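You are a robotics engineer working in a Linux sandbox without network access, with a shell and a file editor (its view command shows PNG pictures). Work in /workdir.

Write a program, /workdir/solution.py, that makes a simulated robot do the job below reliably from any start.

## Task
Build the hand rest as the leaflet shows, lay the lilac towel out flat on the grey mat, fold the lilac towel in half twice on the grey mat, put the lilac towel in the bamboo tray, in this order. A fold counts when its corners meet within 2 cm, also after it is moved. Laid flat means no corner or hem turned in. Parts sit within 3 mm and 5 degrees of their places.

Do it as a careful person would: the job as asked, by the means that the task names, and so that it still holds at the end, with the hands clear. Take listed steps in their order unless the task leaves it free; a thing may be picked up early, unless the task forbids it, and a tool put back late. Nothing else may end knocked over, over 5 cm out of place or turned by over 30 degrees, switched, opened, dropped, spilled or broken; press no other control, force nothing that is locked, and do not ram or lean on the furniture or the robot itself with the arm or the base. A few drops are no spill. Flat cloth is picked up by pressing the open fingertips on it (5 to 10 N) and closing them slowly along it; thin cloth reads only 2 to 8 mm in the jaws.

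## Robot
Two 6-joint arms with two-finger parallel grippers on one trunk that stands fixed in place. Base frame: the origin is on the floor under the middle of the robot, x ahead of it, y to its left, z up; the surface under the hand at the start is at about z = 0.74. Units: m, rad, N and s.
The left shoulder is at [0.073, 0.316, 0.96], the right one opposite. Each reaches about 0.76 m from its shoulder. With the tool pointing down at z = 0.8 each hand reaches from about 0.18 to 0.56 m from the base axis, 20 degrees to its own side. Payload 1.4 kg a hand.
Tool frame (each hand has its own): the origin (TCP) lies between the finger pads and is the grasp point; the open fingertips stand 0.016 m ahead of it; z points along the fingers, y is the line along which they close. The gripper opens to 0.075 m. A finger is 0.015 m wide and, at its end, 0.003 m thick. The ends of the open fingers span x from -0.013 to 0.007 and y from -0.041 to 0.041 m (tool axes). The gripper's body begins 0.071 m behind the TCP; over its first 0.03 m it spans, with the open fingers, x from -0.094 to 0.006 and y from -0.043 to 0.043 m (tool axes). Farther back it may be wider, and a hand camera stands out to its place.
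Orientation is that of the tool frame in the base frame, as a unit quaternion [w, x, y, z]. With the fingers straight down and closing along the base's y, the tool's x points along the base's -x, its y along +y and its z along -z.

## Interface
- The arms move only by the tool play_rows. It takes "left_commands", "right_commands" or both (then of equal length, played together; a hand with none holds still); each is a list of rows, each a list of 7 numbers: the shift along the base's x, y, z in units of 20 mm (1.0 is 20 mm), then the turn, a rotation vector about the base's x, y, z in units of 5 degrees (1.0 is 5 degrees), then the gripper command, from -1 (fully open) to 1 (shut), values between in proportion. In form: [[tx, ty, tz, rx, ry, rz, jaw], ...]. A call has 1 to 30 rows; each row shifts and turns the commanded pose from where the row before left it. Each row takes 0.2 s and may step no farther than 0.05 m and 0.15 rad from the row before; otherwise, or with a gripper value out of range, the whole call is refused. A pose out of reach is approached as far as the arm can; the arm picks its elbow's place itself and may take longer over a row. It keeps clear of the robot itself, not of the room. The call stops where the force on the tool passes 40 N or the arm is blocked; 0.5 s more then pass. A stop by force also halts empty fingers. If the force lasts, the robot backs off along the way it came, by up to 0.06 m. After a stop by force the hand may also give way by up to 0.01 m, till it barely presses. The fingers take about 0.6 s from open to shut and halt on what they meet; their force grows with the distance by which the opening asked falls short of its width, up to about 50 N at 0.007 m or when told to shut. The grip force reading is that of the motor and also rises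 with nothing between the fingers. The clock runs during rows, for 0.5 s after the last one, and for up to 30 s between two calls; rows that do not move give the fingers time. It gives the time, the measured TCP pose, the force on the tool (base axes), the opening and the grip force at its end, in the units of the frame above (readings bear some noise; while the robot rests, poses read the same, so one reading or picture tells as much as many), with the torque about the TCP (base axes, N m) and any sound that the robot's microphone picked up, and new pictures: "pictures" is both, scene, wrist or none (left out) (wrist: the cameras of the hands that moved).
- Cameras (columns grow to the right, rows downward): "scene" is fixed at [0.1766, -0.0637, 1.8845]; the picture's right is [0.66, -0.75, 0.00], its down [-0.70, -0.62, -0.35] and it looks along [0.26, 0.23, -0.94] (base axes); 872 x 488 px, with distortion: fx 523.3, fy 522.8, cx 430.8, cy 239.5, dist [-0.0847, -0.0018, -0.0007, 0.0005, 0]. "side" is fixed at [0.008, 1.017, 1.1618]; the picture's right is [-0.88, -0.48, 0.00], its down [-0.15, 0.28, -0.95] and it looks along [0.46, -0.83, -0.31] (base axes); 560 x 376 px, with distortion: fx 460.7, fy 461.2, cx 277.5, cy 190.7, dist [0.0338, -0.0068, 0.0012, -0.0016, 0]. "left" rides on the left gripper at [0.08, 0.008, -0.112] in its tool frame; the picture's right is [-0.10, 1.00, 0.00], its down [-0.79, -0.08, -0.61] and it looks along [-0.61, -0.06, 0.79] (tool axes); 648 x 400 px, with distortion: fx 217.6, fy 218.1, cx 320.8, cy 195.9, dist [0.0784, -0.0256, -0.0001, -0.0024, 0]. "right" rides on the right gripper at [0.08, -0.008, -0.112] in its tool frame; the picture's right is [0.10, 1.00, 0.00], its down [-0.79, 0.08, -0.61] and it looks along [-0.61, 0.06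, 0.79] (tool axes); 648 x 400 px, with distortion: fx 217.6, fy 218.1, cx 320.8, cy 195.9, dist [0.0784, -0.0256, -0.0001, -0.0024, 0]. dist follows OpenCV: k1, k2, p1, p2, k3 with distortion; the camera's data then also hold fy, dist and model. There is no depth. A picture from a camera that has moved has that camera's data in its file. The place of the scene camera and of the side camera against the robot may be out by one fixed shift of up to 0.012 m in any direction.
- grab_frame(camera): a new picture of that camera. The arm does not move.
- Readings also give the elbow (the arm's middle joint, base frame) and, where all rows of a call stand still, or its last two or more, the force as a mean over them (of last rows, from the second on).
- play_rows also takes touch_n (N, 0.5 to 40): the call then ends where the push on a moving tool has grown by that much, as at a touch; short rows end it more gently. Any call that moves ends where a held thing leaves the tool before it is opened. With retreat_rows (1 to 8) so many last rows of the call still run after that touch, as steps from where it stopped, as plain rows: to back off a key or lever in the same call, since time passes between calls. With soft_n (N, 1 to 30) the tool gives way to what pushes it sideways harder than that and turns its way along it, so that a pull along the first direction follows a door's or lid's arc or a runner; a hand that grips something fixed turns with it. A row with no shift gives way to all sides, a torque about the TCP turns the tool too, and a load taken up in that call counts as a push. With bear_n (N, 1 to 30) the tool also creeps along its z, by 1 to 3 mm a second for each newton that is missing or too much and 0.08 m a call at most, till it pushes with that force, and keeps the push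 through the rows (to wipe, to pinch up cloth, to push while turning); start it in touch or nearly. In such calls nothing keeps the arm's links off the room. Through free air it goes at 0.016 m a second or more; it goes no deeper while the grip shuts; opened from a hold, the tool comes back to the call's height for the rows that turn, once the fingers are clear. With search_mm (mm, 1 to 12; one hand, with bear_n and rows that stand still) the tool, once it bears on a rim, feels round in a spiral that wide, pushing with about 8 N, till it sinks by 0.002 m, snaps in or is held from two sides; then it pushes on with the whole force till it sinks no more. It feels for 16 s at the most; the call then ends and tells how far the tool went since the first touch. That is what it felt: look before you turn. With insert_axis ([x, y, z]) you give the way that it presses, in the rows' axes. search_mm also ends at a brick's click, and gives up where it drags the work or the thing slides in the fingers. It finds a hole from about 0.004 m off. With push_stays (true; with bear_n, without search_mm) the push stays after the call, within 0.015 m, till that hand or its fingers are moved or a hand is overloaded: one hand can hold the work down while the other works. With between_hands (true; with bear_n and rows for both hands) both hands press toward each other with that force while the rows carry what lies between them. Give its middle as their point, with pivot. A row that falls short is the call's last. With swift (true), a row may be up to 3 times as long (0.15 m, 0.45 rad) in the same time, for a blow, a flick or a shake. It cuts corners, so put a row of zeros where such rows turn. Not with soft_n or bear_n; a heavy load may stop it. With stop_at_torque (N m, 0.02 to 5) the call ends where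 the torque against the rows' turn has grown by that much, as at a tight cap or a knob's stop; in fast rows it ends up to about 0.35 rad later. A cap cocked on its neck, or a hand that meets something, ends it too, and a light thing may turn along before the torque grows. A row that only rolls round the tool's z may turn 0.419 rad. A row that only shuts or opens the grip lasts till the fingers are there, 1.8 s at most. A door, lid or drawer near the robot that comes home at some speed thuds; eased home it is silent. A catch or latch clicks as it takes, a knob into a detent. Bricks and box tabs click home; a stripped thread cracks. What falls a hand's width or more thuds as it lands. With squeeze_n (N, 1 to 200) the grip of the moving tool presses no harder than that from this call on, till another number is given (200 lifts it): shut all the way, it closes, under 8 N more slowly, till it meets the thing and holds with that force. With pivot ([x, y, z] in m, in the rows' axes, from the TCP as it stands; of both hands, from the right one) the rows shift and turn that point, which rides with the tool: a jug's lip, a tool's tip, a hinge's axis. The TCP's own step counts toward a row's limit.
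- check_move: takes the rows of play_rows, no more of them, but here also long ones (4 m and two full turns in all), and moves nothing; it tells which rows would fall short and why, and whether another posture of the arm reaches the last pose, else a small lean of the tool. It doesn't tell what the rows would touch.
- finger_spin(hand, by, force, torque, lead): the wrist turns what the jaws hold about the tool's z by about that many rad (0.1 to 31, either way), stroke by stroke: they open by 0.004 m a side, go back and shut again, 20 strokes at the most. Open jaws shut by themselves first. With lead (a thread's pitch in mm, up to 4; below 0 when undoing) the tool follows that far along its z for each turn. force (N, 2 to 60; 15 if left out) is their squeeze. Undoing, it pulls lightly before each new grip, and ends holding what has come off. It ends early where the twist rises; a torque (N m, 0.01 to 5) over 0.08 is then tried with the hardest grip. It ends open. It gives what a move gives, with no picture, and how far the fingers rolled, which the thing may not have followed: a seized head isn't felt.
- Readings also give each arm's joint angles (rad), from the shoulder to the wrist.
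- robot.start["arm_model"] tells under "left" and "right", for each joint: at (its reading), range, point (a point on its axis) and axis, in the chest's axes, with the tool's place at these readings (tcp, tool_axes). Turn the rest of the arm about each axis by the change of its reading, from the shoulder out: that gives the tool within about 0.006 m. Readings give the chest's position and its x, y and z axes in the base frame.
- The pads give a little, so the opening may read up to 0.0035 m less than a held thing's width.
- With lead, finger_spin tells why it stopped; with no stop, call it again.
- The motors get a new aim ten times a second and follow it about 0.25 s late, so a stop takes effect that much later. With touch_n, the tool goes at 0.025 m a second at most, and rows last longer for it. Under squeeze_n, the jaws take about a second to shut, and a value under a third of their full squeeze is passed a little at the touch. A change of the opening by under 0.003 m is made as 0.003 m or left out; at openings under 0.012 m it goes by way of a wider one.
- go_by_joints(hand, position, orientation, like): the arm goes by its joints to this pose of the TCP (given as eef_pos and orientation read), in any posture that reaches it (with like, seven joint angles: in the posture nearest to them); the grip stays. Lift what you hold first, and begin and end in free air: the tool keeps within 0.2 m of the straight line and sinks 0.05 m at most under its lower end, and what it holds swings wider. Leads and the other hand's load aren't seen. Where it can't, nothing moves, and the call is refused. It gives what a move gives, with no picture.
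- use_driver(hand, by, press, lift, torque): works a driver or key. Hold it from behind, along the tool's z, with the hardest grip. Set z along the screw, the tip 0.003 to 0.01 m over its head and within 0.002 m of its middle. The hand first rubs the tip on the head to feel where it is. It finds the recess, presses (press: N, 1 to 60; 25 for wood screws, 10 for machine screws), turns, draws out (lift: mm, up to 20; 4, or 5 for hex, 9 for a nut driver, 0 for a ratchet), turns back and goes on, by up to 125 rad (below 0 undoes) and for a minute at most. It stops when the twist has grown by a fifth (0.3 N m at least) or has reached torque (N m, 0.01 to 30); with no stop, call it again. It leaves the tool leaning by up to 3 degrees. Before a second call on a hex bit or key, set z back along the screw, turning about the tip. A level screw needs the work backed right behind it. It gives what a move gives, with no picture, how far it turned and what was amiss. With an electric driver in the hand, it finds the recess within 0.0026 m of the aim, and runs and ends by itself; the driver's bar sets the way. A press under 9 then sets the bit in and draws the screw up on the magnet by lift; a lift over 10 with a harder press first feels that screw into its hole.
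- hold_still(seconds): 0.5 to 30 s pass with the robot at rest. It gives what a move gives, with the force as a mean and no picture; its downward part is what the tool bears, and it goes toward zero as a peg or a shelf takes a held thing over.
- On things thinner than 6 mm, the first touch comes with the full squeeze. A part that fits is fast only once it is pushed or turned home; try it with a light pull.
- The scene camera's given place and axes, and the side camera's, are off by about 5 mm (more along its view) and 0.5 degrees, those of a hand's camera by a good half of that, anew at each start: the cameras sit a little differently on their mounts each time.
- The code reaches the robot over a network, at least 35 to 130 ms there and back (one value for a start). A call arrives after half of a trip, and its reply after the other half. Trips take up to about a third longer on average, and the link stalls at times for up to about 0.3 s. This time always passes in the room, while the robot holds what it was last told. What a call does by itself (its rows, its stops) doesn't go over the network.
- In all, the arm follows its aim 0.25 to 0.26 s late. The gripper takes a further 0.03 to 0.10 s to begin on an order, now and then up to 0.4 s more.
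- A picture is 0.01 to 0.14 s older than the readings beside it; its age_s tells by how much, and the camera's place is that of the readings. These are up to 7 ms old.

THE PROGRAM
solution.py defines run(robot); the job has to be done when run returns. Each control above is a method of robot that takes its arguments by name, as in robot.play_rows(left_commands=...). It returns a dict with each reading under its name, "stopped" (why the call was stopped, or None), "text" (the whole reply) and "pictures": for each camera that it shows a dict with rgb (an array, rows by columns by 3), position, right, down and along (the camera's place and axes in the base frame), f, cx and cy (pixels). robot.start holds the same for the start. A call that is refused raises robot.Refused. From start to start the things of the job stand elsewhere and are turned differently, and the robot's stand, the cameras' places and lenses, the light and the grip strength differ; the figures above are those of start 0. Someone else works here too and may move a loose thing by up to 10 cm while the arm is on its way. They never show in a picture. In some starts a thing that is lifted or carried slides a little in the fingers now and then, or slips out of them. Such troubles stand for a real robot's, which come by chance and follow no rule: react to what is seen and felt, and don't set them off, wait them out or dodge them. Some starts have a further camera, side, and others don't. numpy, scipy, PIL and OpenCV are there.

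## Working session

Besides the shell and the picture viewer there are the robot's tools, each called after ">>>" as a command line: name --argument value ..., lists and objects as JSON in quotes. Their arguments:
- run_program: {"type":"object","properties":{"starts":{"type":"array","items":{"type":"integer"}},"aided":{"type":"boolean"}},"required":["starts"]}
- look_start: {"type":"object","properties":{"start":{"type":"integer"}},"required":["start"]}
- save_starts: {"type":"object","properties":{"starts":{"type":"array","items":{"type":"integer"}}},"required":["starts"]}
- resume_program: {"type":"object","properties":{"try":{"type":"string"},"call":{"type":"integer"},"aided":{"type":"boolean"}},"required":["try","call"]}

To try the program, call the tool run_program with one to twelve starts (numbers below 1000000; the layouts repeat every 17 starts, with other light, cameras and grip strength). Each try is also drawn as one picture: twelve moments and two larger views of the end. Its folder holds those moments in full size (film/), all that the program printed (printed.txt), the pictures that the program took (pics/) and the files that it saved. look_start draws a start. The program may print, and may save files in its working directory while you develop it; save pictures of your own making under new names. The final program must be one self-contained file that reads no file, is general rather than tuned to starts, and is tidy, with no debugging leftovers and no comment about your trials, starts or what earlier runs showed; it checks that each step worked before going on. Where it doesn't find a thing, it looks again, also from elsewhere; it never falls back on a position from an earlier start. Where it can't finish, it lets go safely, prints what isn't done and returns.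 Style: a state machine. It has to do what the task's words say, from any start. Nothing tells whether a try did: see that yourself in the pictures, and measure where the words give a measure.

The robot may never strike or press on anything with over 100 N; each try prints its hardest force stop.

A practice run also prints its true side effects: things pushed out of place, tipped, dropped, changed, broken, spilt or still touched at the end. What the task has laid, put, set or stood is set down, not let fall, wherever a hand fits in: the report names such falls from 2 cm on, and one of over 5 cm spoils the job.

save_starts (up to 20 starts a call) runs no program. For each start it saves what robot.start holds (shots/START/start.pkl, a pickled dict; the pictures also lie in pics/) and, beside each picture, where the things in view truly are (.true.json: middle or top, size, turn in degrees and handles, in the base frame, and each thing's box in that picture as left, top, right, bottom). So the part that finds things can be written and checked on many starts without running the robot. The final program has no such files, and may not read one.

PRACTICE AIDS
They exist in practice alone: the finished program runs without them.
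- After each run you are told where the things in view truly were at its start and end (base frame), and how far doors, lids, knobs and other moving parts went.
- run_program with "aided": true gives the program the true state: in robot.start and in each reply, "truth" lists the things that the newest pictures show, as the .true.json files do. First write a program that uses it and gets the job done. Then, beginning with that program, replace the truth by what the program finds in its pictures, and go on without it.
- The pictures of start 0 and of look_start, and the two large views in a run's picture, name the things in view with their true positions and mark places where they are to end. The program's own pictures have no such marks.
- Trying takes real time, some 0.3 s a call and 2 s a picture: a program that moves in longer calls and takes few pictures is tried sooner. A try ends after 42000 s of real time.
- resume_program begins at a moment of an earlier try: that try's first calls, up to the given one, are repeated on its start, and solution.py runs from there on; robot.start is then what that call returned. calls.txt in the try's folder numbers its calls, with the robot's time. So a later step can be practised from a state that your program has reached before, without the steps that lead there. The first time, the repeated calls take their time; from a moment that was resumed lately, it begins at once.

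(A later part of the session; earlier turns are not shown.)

```bash
cd /workdir && wc -l src/* && cat src/60_towel* src/65_towel_steps* src/90_job*
```

```text
    47 src/00_head.py
   157 src/10_geom.py
   137 src/20_camera.py
   262 src/30_rig.py
   174 src/40_calib.py
   268 src/45_parts_sight.py
   207 src/50_towel_sight.py
   168 src/55_transfer.py
   257 src/57_assembly.py
   208 src/60_towel.py
   240 src/65_towel_steps.py
   222 src/90_job.py
  2347 total
# ---------------------------------------------------------------------------------------------
# Pinching cloth
# ---------------------------------------------------------------------------------------------

# The inner fingertip stands on the cloth at the point; the outer one begins a width away, lower by the step.
# Where inward is zero, both close evenly on the point.
Pinch = collections.namedtuple("Pinch", "cost hand point inward width step yaw tilt")

PINCH_DEPTHS = (0.024, 0.030, 0.036)
PRESS = 7.0


def pinch_pose(pinch, opening, height=0.0):
    lean = turn(np.arcsin(min(0.74, pinch.step / (opening + 0.003))) * np.cross(pinch.inward, UP))
    return tip_pose(pinch.point + height * UP - lean @ pinch.inward * opening / 2,
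                    lean @ tool_axes(pinch.yaw, pinch.tilt))


def shut_to(pinch):
    """The opening down to which the fingers slide along the table before they grip."""
    return 0.005 + 0.6 * pinch.step


def key_poses(pinch):
    return [pinch_pose(pinch, *at) for at in ((pinch.width, 0.0), (shut_to(pinch), 0.0), (pinch.width, 0.05))]


def is_reached(pinch):
    return all(pinch.hand.reaches(*pose) for pose in key_poses(pinch))


def is_clear(pinch, boxes):
    return all(clearance(pose.points(hand_shape(pinch.width)), boxes) > 0.006 for pose in key_poses(pinch))


def plan_pinch(hand, edge, boxes, depth=PINCH_DEPTHS[0], step=0.002, askew=0.6, cost=lambda pinch: 0.0):
    """The best way to stand one finger so deep inside an edge or corner and the other just outside, or None."""
    point, width = at_height(edge.tip + depth * edge.inward, MAT_Z + step), depth + 0.008 + step / 2
    radial, pinches = azimuth(hand.side, point), []
    for half, off in itertools.product((-1, 1), np.linspace(-askew, askew, 1 + 2 * round(askew / 0.075))):
        inward = turn(off * UP) @ edge.inward
        roll = wrap(heading(inward) + half * np.pi / 2 - radial)
        for tilt in np.arange(0, 0.7, 0.05) if abs(roll) < 1.95 else []:
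            pinch = Pinch(tilt + 1.5 * abs(off) + 0.05 * abs(roll), hand, point, inward, width, step, radial + roll, tilt)
            if is_reached(pinch):
                if is_clear(pinch, boxes):
                    pinches.append(pinch._replace(cost=pinch.cost + cost(pinch)))
                break
    return min(pinches, key=lambda pinch: pinch.cost, default=None)


def stand_over(rig, places, height=0.1):
    """Takes each open hand to where its camera looks down on a point, with the given yaw."""
    routes = {}
    for hand, (point, yaw) in places.items():
        hand.opening = OPEN
        tips = at_height(point, MAT_Z + height)
        tips -= 0.1 * np.clip(hand.least_tilt(tips, tool_axes(yaw)), 0.0, 0.6) * bearing(azimuth(hand.side, tips))
        pose = hand.route([tips], [tool_axes(yaw)])[0]
        is_near = norm((hand.fingertips - point)[:2]) < 0.33 and hand.position[2] < TRAVEL_Z + 0.02
        routes[hand.side] = [pose] if is_near else hand.way_to(*pose)
    if rig.follow(routes):
        raise Trouble("a hand did not get over the towel")


def closing_rows(pinch):
    """Rows that slide the outer fingertip along the table up to the inner one, ever more slowly."""
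    openings = shut_to(pinch) + (min(pinch.width, pinch.hand.width) - shut_to(pinch)) * np.linspace(1, 0, 11) ** 1.4
    poses = [pinch.hand.read_for(*pinch_pose(pinch, opening)) for opening in openings]
    return [row_for(after[0] - before[0], turn_between(before[1], after[1]), opening)
            for before, after, opening in zip(poses, poses[1:], openings[1:])]


def pinch_up(rig, pinches, least=0.001, squeeze=200):
    """Presses the inner fingertips on the cloth, slides the outer ones slowly up to them, grips and lifts a little.

    Jaws that read less than the least have not got enough cloth, and open again."""
    for pinch in pinches:
        pinch.hand.opening = pinch.width
    if rig.follow({p.hand.side: [pinch_pose(p, p.width, 0.045), pinch_pose(p, p.width, 0.02)] for p in pinches}):
        raise Trouble("a hand did not get down to the towel")
    for pinch in pinches:
        pinch.hand.move(*pinch_pose(pinch, pinch.width, MAT_Z + pinch.step - 0.014 - pinch.point[2]), touch_n=4)
    LOG("touch", *[p.hand.fingertips for p in pinches])
    rig.play({p.hand.side: [row_for(0 * X, 0 * X, p.width)] * 2 for p in pinches}, bear_n=PRESS, squeeze_n=squeeze)
    LOG("bear", *[p.hand.fingertips for p in pinches])
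    for _ in range(3):
        stopped = rig.play({p.hand.side: closing_rows(p) for p in pinches}, bear_n=PRESS)
        if "left the tool" not in (stopped or "") or min(p.hand.width for p in pinches) < 0.016:
            break
    for pinch in pinches:
        pinch.hand.opening = 0.0
    rig.play({p.hand.side: [row_for(0 * X, 0 * X, 0.0)] * 2 for p in pinches})
    LOG("shut", *[p.hand.fingertips for p in pinches])
    rig.follow({p.hand.side: [p.hand.pose.raised(0.015)] for p in pinches}, speed=0.05)
    rig.note("pinched")
    for pinch in pinches:
        if pinch.hand.width < least:
            pinch.hand.move(*pinch.hand.pose.raised(-0.01))
            let_go(rig, {pinch.hand: -pinch.inward})


def carry(rig, ways, speed=0.15):
    """Moves the fingertips of each hand through its points, with its orientations there, and checks the hold.

    The last leg is a call of its own, which takes up what the soft joints have left over."""
    routes = {hand: hand.route(*way) for hand, way in ways.items()}
    for legs in (slice(0, -1), slice(-1, None)):
        stopped = rig.follow({hand.side: route[legs] for hand, route in routes.items()}, speed=speed)
        if "left the tool" in (stopped or "") or not all(hand.holds for hand in ways):
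            raise Trouble("the towel slipped out of the fingers")
        if stopped and any(norm(hand.position - route[legs][-1].middle) > 0.025 for hand, route in routes.items()):
            raise Trouble("a hand with the towel was stopped on its way")
    LOG("off", *[hand.fingertips - way[0][-1] for hand, way in ways.items()])


def let_go(rig, outward, sweep=0.0, opening=0.036):
    """Opens the outer fingers while the inner ones stay, then draws the hands outward by the sweep, and up."""
    for hand in outward:
        hand.opening = opening
    rig.play({hand.side: [row_for(0.004 * away, 0 * X, width) for width in np.linspace(0.012, opening, 4)]
              for hand, away in outward.items()})
    rig.follow({hand.side: [Solid(hand.position + sweep * away + rise * UP, hand.axes) for rise in (0.004, 0.06)]
                for hand, away in outward.items()}, speed=0.12)


def put_cloth_down(rig, middle):
    """Lays whatever cloth the hands still hold down across this place on the mat, and lets go."""
    holding = [hand for hand in rig.hands.values() if hand.holds and hand.fingertips[2] > MAT_Z + 0.05]
    if holding:
        start = np.mean([hand.fingertips for hand in holding], 0)
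        shift = at_height(middle - 0.12 * X, MAT_Z + 0.02) - start
        with contextlib.suppress(Trouble):
            carry(rig, {hand: upright(hand, hand.fingertips + np.linspace(0 * X, shift, 7)[1:], tool_yaw(hand.axes))
                        for hand in holding})
    for hand in rig.hands.values():
        if hand.opening == 0.0:
            hand.grip(0.04, rows=3)


def close_look(hand, corner, z=CLOTH_Z):
    """The corner as the hand's own camera sees it from above."""
    outline = Outline.find(hand.look(), Chart.around(corner.tip, 0.075, 0.001), z)
    if outline is None:
        raise Trouble("the towel is not where it was")
    near = [found for found in outline.corners(0.035)
            if norm(found.tip - corner.tip) < 0.03 and found.inward @ corner.inward > 0.5]
    if not near and corner.score > 0.5:
        raise Trouble("a corner of the towel is not where it was")
    seen = max(near, key=lambda found: found.score * np.exp(-norm(found.tip - corner.tip) / 0.02),
               default=outline.outermost(corner.inward, corner.tip))
    LOG("look", hand.side, seen.tip, seen.tip - corner.tip, seen.score)
    return seen


def plan_corners(corners, boxes, depth=PINCH_DEPTHS[0], earlier=None):
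    """A pinch for each hand's corner that keeps it off the other hand and near its earlier yaw; None if none."""
    def cost(pinch):
        camera = pinch.point - 0.11 * bearing(pinch.yaw)
        crowding = sum(5 * max(0.0, 0.22 - norm((camera - corner.tip)[:2]))
                       for hand, corner in corners.items() if hand is not pinch.hand)
        return crowding + (2.0 * (abs(wrap(pinch.yaw - earlier[pinch.hand].yaw)) > 0.9) if earlier else 0.0)

    pinches = {hand: plan_pinch(hand, corner, boxes, depth, cost=cost) for hand, corner in corners.items()}
    return None if None in pinches.values() else pinches


def take_corners(rig, corners, boxes):
    """Pinches each hand's corner by its tip, a little deeper each time that it misses; gives the pinches."""
    corners, pinches = dict(corners), plan_corners(corners, boxes)
    for depth in PINCH_DEPTHS if pinches else []:
        free = [hand for hand in corners if not hand.holds]
        stand_over(rig, {hand: (pinches[hand].point, pinches[hand].yaw) for hand in free})
        for hand in free:
            corners[hand] = close_look(hand, corners[hand])
        closer = plan_corners(corners, boxes, depth, pinches)
        for hand in free:
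            point = at_height(corners[hand].tip + depth * corners[hand].inward, pinches[hand].point[2])
            pinches[hand] = closer[hand] if closer else pinches[hand]._replace(point=point, width=depth + 0.009)
        pinch_up(rig, [pinches[hand] for hand in free])
        if all(hand.holds for hand in corners):
            return pinches
    raise Trouble("a corner of the towel could not be pinched")


def upright(hand, points, yaws):
    """The points, and orientations with the fingers down at these yaws or as near to them as the arm gets."""
    orientations = []
    for point, yaw in zip(points, np.broadcast_to(yaws, len(points))):
        radial = azimuth(hand.side, point)
        choices = [tool_axes(radial + roll) for roll in np.linspace(np.clip(yaw - radial, -1.8, 1.8), 0.0, 12)]
        orientations.append(next((axes for axes in choices if -0.1 < hand.least_tilt(point, axes) < np.inf), choices[-1]))
    return points, orientations


def arch(start, end, rise):
    """Points from one place over to another; they come down gently, so that cloth stays taut behind the hand."""
    shares = np.array([0.05, 0.15, 0.3, 0.45, 0.6, 0.75, 0.88, 1.0])[:, None]
    heights = np.array([0.3, 0.7, 1.0, 0.95, 0.72, 0.42, 0.18, 0.0])[:, None]
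    return start + shares * (end - start) + rise * heights * UP


def hem_yaw(pinch, hem, goal_hem, goal_inward):
    """The yaw that has the pinched corner lying untwisted when its hem and inside point the new ways."""
    tab = bearing(pinch.yaw) * np.sign(bearing(pinch.yaw) @ hem)
    goal_tab = np.cross(UP, goal_inward) * np.sign(np.cross(UP, goal_inward) @ goal_hem)
    return (pinch.yaw + wrap(heading(goal_hem) - heading(hem))
            + wrap(heading(goal_tab) - heading(goal_hem)) - wrap(heading(tab) - heading(hem)))
# ---------------------------------------------------------------------------------------------
# Spreading, folding and putting away
# ---------------------------------------------------------------------------------------------

# The towel's outline when flat, folded once and folded twice: depth, width, and how far it may be off.
FLAT, HALF, QUARTER = (0.296, 0.296, 0.014), (0.151, 0.302, 0.022), (0.153, 0.155, 0.024)
PAR = dict(left=(0.005, -0.004), right=(0.009, 0.029), z1=0.015, h1=0.085,
           in2={"left": 0.011, "right": 0.015}, x2=-0.001, z2=0.025, h2=0.08, d2=0.028, near2=0.01, s3=0.012, h3=0.045, v3=0.08,
           g1=0.02, g2=0.024, g3=0.019)


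def spread_middle(mat):
    """Where on the mat the flat towel is best reached by both hands."""
    return placed([np.clip(0.43 - mat[0], -0.035, -0.005), np.clip(-0.02 - mat[1], -0.022, 0.022), 0.0], mat)


def off_arm(point, hand, place):
    """How far a point is, seen from above, from the arm whose hand is at the place."""
    arm, point = (place - SHOULDER[hand.side])[:2], (point - SHOULDER[hand.side])[:2]
    return norm(point - np.clip(point @ arm / (arm @ arm), 0, 1) * arm)


def best_hem(rig, towel, boxes, freshness):
    """The two corners, one for each hand, that most likely have one hem between them: score, corners and length."""
    pairs, best = [], (0.0, None, 0.0)
    for first, second in itertools.permutations(towel.tips(), 2):
        right, left = sorted((first, second), key=lambda corner: corner.tip[1])
        length, across = towel.between(first, second), left.tip - right.tip
        room = min(off_arm(left.tip, rig.right, right.tip), off_arm(right.tip, rig.left, left.tip))
        if 0.24 < length < 0.36 and room > 0.2 and across[1] > 0.3 * norm(across):
            score = first.score * second.score * freshness(first, second) / (1 + ((length - 0.28) / 0.04) ** 2)
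            pairs.append((score, {rig.left: left, rig.right: right}, length))
    for score, corners, length in sorted(pairs, key=lambda pair: -pair[0]):
        pinches = score > best[0] and plan_corners(corners, boxes)
        if pinches:
            score /= 1 + sum(pinch.cost for pinch in pinches.values()) / 2
            best = max(best, (score, corners, length), key=lambda pair: pair[0])
    return best


def hang_and_lay(rig, corners, length, boxes, middle):
    """Lifts the towel by two corners till it hangs free, and lays it down toward the robot round the middle."""
    pinches = take_corners(rig, corners, boxes)
    left, right = rig.left.fingertips, rig.right.fingertips
    start = np.r_[(left + right) / 2 + 0.04 * UP, heading(left - right), norm(left - right)]
    span, near = np.clip(length + 0.015, 0.27, TOWEL) - 0.028, middle[0] - TOWEL / 2 + 0.014
    top = np.array([near + TOWEL + 0.05, middle[1], MAT_Z + TOWEL + 0.025, np.pi / 2, span])
    low = np.array([near + 0.03, middle[1], MAT_Z + 0.03, np.pi / 2, span])
    rise = np.linspace(start, top, 8)
    rise[:, 2] = start[2] + (top[2] - start[2]) * np.sin(np.linspace(0, np.pi / 2, 8))
    way = np.vstack([rise, np.linspace(top, low, 9)[1:], low - [0.03, 0, 0.025, 0, 0]])
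    up, down, outward = {}, {}, {}
    for hand, pinch in pinches.items():
        sign = SIGN[hand.side]
        points = np.array([step[:3] + sign * step[4] / 2 * bearing(step[3]) for step in way])
        outward[hand] = unit(sign * Y - X)
        last = hem_yaw(pinch, sign * unit(right - left), -sign * Y, -outward[hand])
        hanging = last + sign * np.pi / 4
        yaws = np.r_[np.linspace(pinch.yaw, hanging, 8), np.linspace(hanging, last, 9)]
< truncated lines 282-359 >
...nd_over(rig, {hand: (corner.tip + 0.03 * X, SIGN[hand.side] * 0.6) for hand, corner in targets.items()})
    targets = {hand: close_look(hand, corner) for hand, corner in targets.items()}
    across = unit(targets[rig.left].tip - targets[rig.right].tip)
    ways, outward = {}, {}
    for hand, pinch in take_corners(rig, {rig.left: far_left, rig.right: far_right}, boxes).items():
        hem = -SIGN[hand.side] * across
        inward = unit(hem + np.cross(across, UP))
        end = at_height(targets[hand].tip + np.dot(PAR[hand.side], [np.cross(across, UP), across]), MAT_Z + PAR["z1"])
        yaw = hem_yaw(pinch, hem, hem, inward) if end[0] > 0.295 else pinch.yaw
        points = arch(hand.fingertips - 0.01 * UP, end, PAR["h1"])
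        ways[hand] = upright(hand, points, np.linspace(pinch.yaw, yaw, len(points)))
        outward[hand] = -inward
    carry(rig, ways, speed=0.12)
    rig.note("folded")
    let_go(rig, outward)


def edge_between(first, second):
    """The middle of the edge from one corner anticlockwise to the next."""
    return Corner((first.tip + second.tip) / 2, np.cross(UP, unit(second.tip - first.tip)), np.pi, 1.0, 0)


def look_at_edge(hand, edge, z):
    """The middle of the folded towel's short edge as the hand's own camera sees it."""
    stand_over(hand.rig, {hand: (edge.tip, 0.0)}, 0.14)
    outline = Outline.find(hand.look(), Chart.around(edge.tip, 0.13, 0.001), z)
    seen = outline and outline.edge_near(edge, TOWEL / 2)
    if not seen:
        raise Trouble("an edge of the towel is not where it was")
    LOG("edge", hand.side, seen.tip, seen.tip - edge.tip, seen.inward)
    return seen


def fold_again(rig, towel, boxes):
    """Folds the right edge of the doubled towel onto its left edge, with one hand at the middle of that edge."""
    near_right, far_right, far_left, near_left = towel.frame_corners()
    edge, target = edge_between(near_right, far_right), edge_between(far_left, near_left)

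    def plan(hand, edge, deeper=0.0):
        edge = edge._replace(tip=edge.tip + PAR["near2"] * np.cross(UP, edge.inward))
        return plan_pinch(hand, edge, boxes + [robot_stand()], PAR["d2"] + deeper, 0.005 + deeper / 3, 0.0,
                          lambda pinch: 2 * abs(wrap(pinch.yaw)))

    def cost(hand):
        pinch = plan(hand, edge)
        return pinch.cost + 1.5 * abs(hand.least_tilt(target.tip + 0.03 * (target.inward + UP), tool_axes(0.0))) if pinch else np.inf

    hand = min(rig.hands.values(), key=cost)
    target = look_at_edge(hand, target, 0.749)
    for deeper in (0.0, 0.005, 0.01):
        seen = look_at_edge(hand, edge, 0.749)
        pinch = plan(hand, seen, deeper)
        if pinch is None:
            raise Trouble("the doubled towel's edge is out of reach")
        pinch_up(rig, [pinch], 0.0036)
        if hand.holds:
            break
    else:
        raise Trouble("both layers of the doubled towel could not be pinched")
    along, spin = np.cross(UP, target.inward), wrap(heading(-target.inward) - heading(pinch.inward))
    short = PAR["in2"][hand.side] + 7 * (np.clip(hand.width, 0.0038, 0.005) - 0.0042)
    end = target.tip + short * target.inward + ((hand.fingertips - seen.tip) @ along + PAR["x2"]) * along
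    end = at_height(end, MAT_Z + PAR["z2"])
    end -= 0.023 * at_height(hand.route([end], [tool_axes(pinch.yaw + spin)])[0].axes[:, 2], 0.0)
    points = arch(hand.fingertips - 0.01 * UP, end, PAR["h2"])
    carry(rig, {hand: (points, [tool_axes(pinch.yaw + spin * share, pinch.tilt * (1 - share))
                                for share in np.linspace(0, 1, len(points))])}, speed=0.12)
    rig.note("folded")
    let_go(rig, {hand: -target.inward})


def take_closed_corner(hand, towel, boxes):
    """Pinches the corner of the folded towel where both folds meet, which holds every layer."""
    corner = towel.frame_corners()[1]._replace(score=0.0)
    for depth, least in ((0.028, 0.0036), (0.034, 0.0036), (0.040, 0.002)):
        pinch = plan_pinch(hand, corner, boxes, depth, PAR["s3"], 0.45)
        if pinch:
            stand_over(hand.rig, {hand: (pinch.point, pinch.yaw)})
            pinch = plan_pinch(hand, close_look(hand, corner, 0.756), boxes, depth, PAR["s3"], 0.45)
        if pinch:
            pinch_up(hand.rig, [pinch], least)
        if hand.holds:
            return pinch
    raise Trouble("the folded towel's closed corner could not be pinched")


def way_into(tray):
    """Points along the tray's diagonal, from before its near left corner over the rim to its far right one."""
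    diagonal, h = Solid.level(at_height(tray.middle, MAT_Z), tray.yaw - np.pi / 4), PAR["h3"]
    return diagonal.points(np.array([[-0.21, -0.015, 0.035], [-0.17, -0.012, h], [-0.1, -0.005, h + 0.01],
                                     [-0.05, 0.0, h + 0.01], [0.0, 0.0, h], [0.045, 0.0, 0.04], [0.08, 0.0, 0.03]]))


def put_in_tray(rig, towel, tray, mat, boxes):
    """Draws the folded towel by its closed corner, so that the layers trail evenly, over the rim into the tray."""
    hand = rig.right
    pinch = take_closed_corner(hand, towel, boxes)
    points = way_into(tray)
    points = np.vstack([np.linspace(hand.fingertips + 0.01 * UP, points[0], 4)[:-1], points])
    carry(rig, {hand: upright(hand, points[:6], pinch.yaw)}, speed=PAR["v3"])
    rig.note("rim")
    carry(rig, {hand: upright(hand, points[6:], pinch.yaw)}, speed=PAR["v3"])
    rig.note("down")
    let_go(rig, {hand: 0 * X})
# ---------------------------------------------------------------------------------------------
# The job
# ---------------------------------------------------------------------------------------------

class Job:
    """The state machine: each state is a method that does one step and gives the next state.

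    After every step, and after every trouble, a survey finds out from a new picture how things stand."""

    MOST_TRIES = {"find_the_mat": 4, "calibrate_arms": 3, "survey_parts": 32, "survey_towel": 40, "spread_towel": 10, "put_away": 4}
    GOALS = ("build the hand rest", "lay the towel out flat", "fold the towel once", "fold the towel again",
             "put the towel in the tray")

    def __init__(self, robot):
        self.robot, self.rig = robot, Rig(robot)
        self.tries, self.done = collections.Counter(), 0
        self.mat = self.bench = self.plan = self.tray = None
        self.view = self.towel = self.flat = self.overhang = None
        self.uncalibrated, self.cushion_pressed = list(self.rig.hands.values()), False
        self.folds, self.pulled, self.tried_places = 0, False, []

    def run(self):
        state = self.find_the_mat
        while state:
            name = state.__name__
            self.tries[name] += 1
            if self.tries[name] > self.MOST_TRIES.get(name, 12):
                break
            try:
                state = self.step(state)
            except (Trouble, self.robot.Refused) as trouble:
                print("%s: %s" % (name.replace("_", " "), trouble))
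                state = self.recover
        if state:
            self.let_go_safely()
            print("Not done: " + ", ".join(self.GOALS[self.done:]))

    def step(self, state):
        return state()

    def let_go_safely(self):
        with contextlib.suppress(Trouble, self.robot.Refused):
            if self.done:
                put_cloth_down(self.rig, spread_middle(self.mat))
            self.rig.park()

    def recover(self):
        self.tries["recover"] = 0
        self.let_go_safely()
        if self.uncalibrated:
            return self.calibrate_arms if self.mat is not None else self.find_the_mat
        return self.survey_towel if self.done else self.survey_parts

    # Getting ready

    def find_the_mat(self):
        self.rig.park()
        view = self.rig.grab("scene")
        found = find_mat(view)
        if found is None:
            raise Trouble("the mat does not show")
        self.mat, self.rig.scene_change = found
        self.rig.greys["scene"] = mat_colour([view.nudged(self.rig.scene_change)], self.mat)
        return self.calibrate_arms

    def calibrate_arms(self):
        self.uncalibrated = [hand for hand in self.uncalibrated if not calibrate(hand, self.mat)]
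        if self.uncalibrated and self.tries["calibrate_arms"] < self.MOST_TRIES["calibrate_arms"]:
            return self.calibrate_arms
        self.uncalibrated = []
        return self.survey_parts

    # The hand rest

    def survey_parts(self):
        hand = self.rig.left
        self.rig.park()
        self.bench = bench = Bench(self.rig.scene(), self.mat, self.bench)
        if bench.topped and self.cushion_pressed:
            self.done = 1
            return self.survey_towel
        self.cushion_pressed = False
        if bench.foot is None or bench.cushion is None or not (bench.posts or all(bench.filled)):
            raise Trouble("not all parts of the hand rest show")
        if bench.topped:
            return self.move_cushion_aside
        if not any(bench.filled) and self.tries["move_cushion_aside"] + self.tries["place_foot"] < 5:
            if cushion_is_in_the_way(hand, bench):
                return self.move_cushion_aside
            self.plan = plan_foot(hand, bench)
            if self.plan:
                return self.place_foot
        if all(bench.filled):
            return self.fit_cushion
        return self.fit_post if stands(self.next_post) else self.stand_post

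    @property
    def next_post(self):
        """The loose post nearest to the foot, but rather one that has not been tried where it is."""
        return min(self.bench.posts, key=lambda post: norm(post.middle - self.bench.foot.middle)
                   + sum(norm(post.middle - place) < 0.015 for place in self.tried_places) // 2)

    def move_cushion_aside(self):
        shelve_cushion(self.rig.left, self.bench)
        return self.survey_parts

    def place_foot(self):
        move_foot(self.rig.left, self.plan)
        return self.survey_parts

    def stand_post(self):
        post = self.next_post
        self.tried_places.append(post.middle)
        stand_post_up(self.rig.left, self.bench, post)
        return self.survey_parts

    def fit_post(self):
        post = self.next_post
        self.tried_places.append(post.middle)
        fit_one_post(self.rig.left, self.bench, post)
        return self.survey_parts

    def fit_cushion(self):
        fit_the_cushion(self.rig.left, self.bench)
        self.cushion_pressed, self.tried_places = True, []
        return self.survey_parts

    # The towel

    @property
    def boxes(self):
        return self.bench.obstacles() + rim_of(self.tray) + [drop_before(self.mat)]

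    def survey_towel(self):
        self.rig.park()
        self.view = view = self.rig.scene()
        self.tray = find_tray(view, self.mat) or self.tray
        self.towel = towel = Outline.find(view, Chart(self.mat[:2] + [-0.32, -0.65], self.mat[:2] + [0.42, 0.35], 0.002))
        if towel is None or self.tray is None:
            raise Trouble("the towel or the tray does not show")
        if self.folds == 2 and norm((towel.middle - self.tray.middle)[:2]) < 0.05:
            return self.check_tray
        on_mat = towel.beyond(Solid.level(self.mat[:3], self.mat[3]), MAT_SIZE) < (0.008 if self.folds else 0.0)
        for folds, shape, state in ((2, QUARTER, self.check_second_fold), (1, HALF, self.check_first_fold),
                                    (0, FLAT, self.first_fold)):
            if folds <= self.folds and on_mat and towel.is_rectangle(*shape):
                self.folds, self.done = folds, 2 + folds
                return state
        was_folded, self.folds, self.done = self.folds and towel.area < 0.6 * TOWEL ** 2, 0, 1
        return self.unfold_towel if was_folded else self.spread_towel

    def freshness(self, *corners):
        """Less for corners at places where the towel was tried before and has stayed."""
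        return 0.3 ** sum(norm(corner.tip - place) < 0.012 for corner in corners for place in self.tried_places)

    def spread_towel(self):
        """Hangs the towel by a hem where one shows; else pulls it open and hangs it by any two places in turn."""
        score, corners, length = best_hem(self.rig, self.towel, self.boxes, self.freshness)
        LOG("pair", score, length, *[c.tip for c in (corners or {}).values()])
        if corners is None or score < (0.001 if self.pulled else 0.04) or self.towel.area < 0.4 * TOWEL ** 2 and not self.pulled:
            return self.pull_towel
        self.tried_places += [corner.tip for corner in corners.values()]
        self.pulled = False
        hang_and_lay(self.rig, corners, length, self.boxes, spread_middle(self.mat))
        return self.survey_towel

    def pull_towel(self):
        hand = self.rig.right
        start, goal = runway(hand, self.mat, self.boxes)
        corner = best_lead(hand, self.towel, goal, self.boxes, self.freshness)
        if corner is None:
            return self.unfold_towel
        LOG("drag", hand.side, corner.tip, corner.score, goal)
        self.tried_places.append(corner.tip)
        pull_open(self.rig, take_corners(self.rig, {hand: corner}, self.boxes)[hand], start, goal)
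        self.pulled = True
        return self.survey_towel

    def unfold_towel(self):
        pinch = take_top_layer(self.rig, self.towel, self.towel.outermost(unit(X - Y)).tip, self.boxes)
        LOG("ridge", pinch.hand.side, pinch.point)
        pull_open(self.rig, pinch, *runway(pinch.hand, self.mat, self.boxes))
        self.pulled = True
        return self.survey_towel

    def first_fold(self):
        self.folds, self.flat, self.overhang = 1, self.towel, None
        fold_once(self.rig, self.towel, self.boxes)
        return self.survey_towel

    def check_first_fold(self):
        self.overhang = self.overhang or self.towel.overhang(self.flat)
        LOG("overhang", np.array(self.overhang))
        return self.second_fold if max(self.overhang) < PAR["g1"] else self.fold_anew

    def second_fold(self):
        self.folds = 2
        fold_again(self.rig, self.towel, self.boxes)
        return self.survey_towel

    def check_second_fold(self):
        gap = corner_gap(self.view, self.towel.middle, MAT_Z, self.overhang[0])
        LOG("gap", gap)
        return self.put_away if gap < PAR["g2"] else self.fold_anew

    def fold_anew(self):
        self.folds, self.done, self.tried_places = 0, 1, []
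        return self.unfold_towel

    def put_away(self):
        put_in_tray(self.rig, self.towel, self.tray, self.mat, self.boxes)
        return self.survey_towel

    def check_tray(self):
        gap = corner_gap(self.view, self.towel.middle, TRAY_Z, self.overhang[0])
        inside = self.towel.beyond(self.tray, TRAY) < 0.0
        LOG("gap", gap, self.towel.beyond(self.tray, TRAY))
        return None if inside and self.towel.is_rectangle(*QUARTER) and gap < PAR["g3"] else self.fold_anew


def run(robot):
    Job(robot).run()
```

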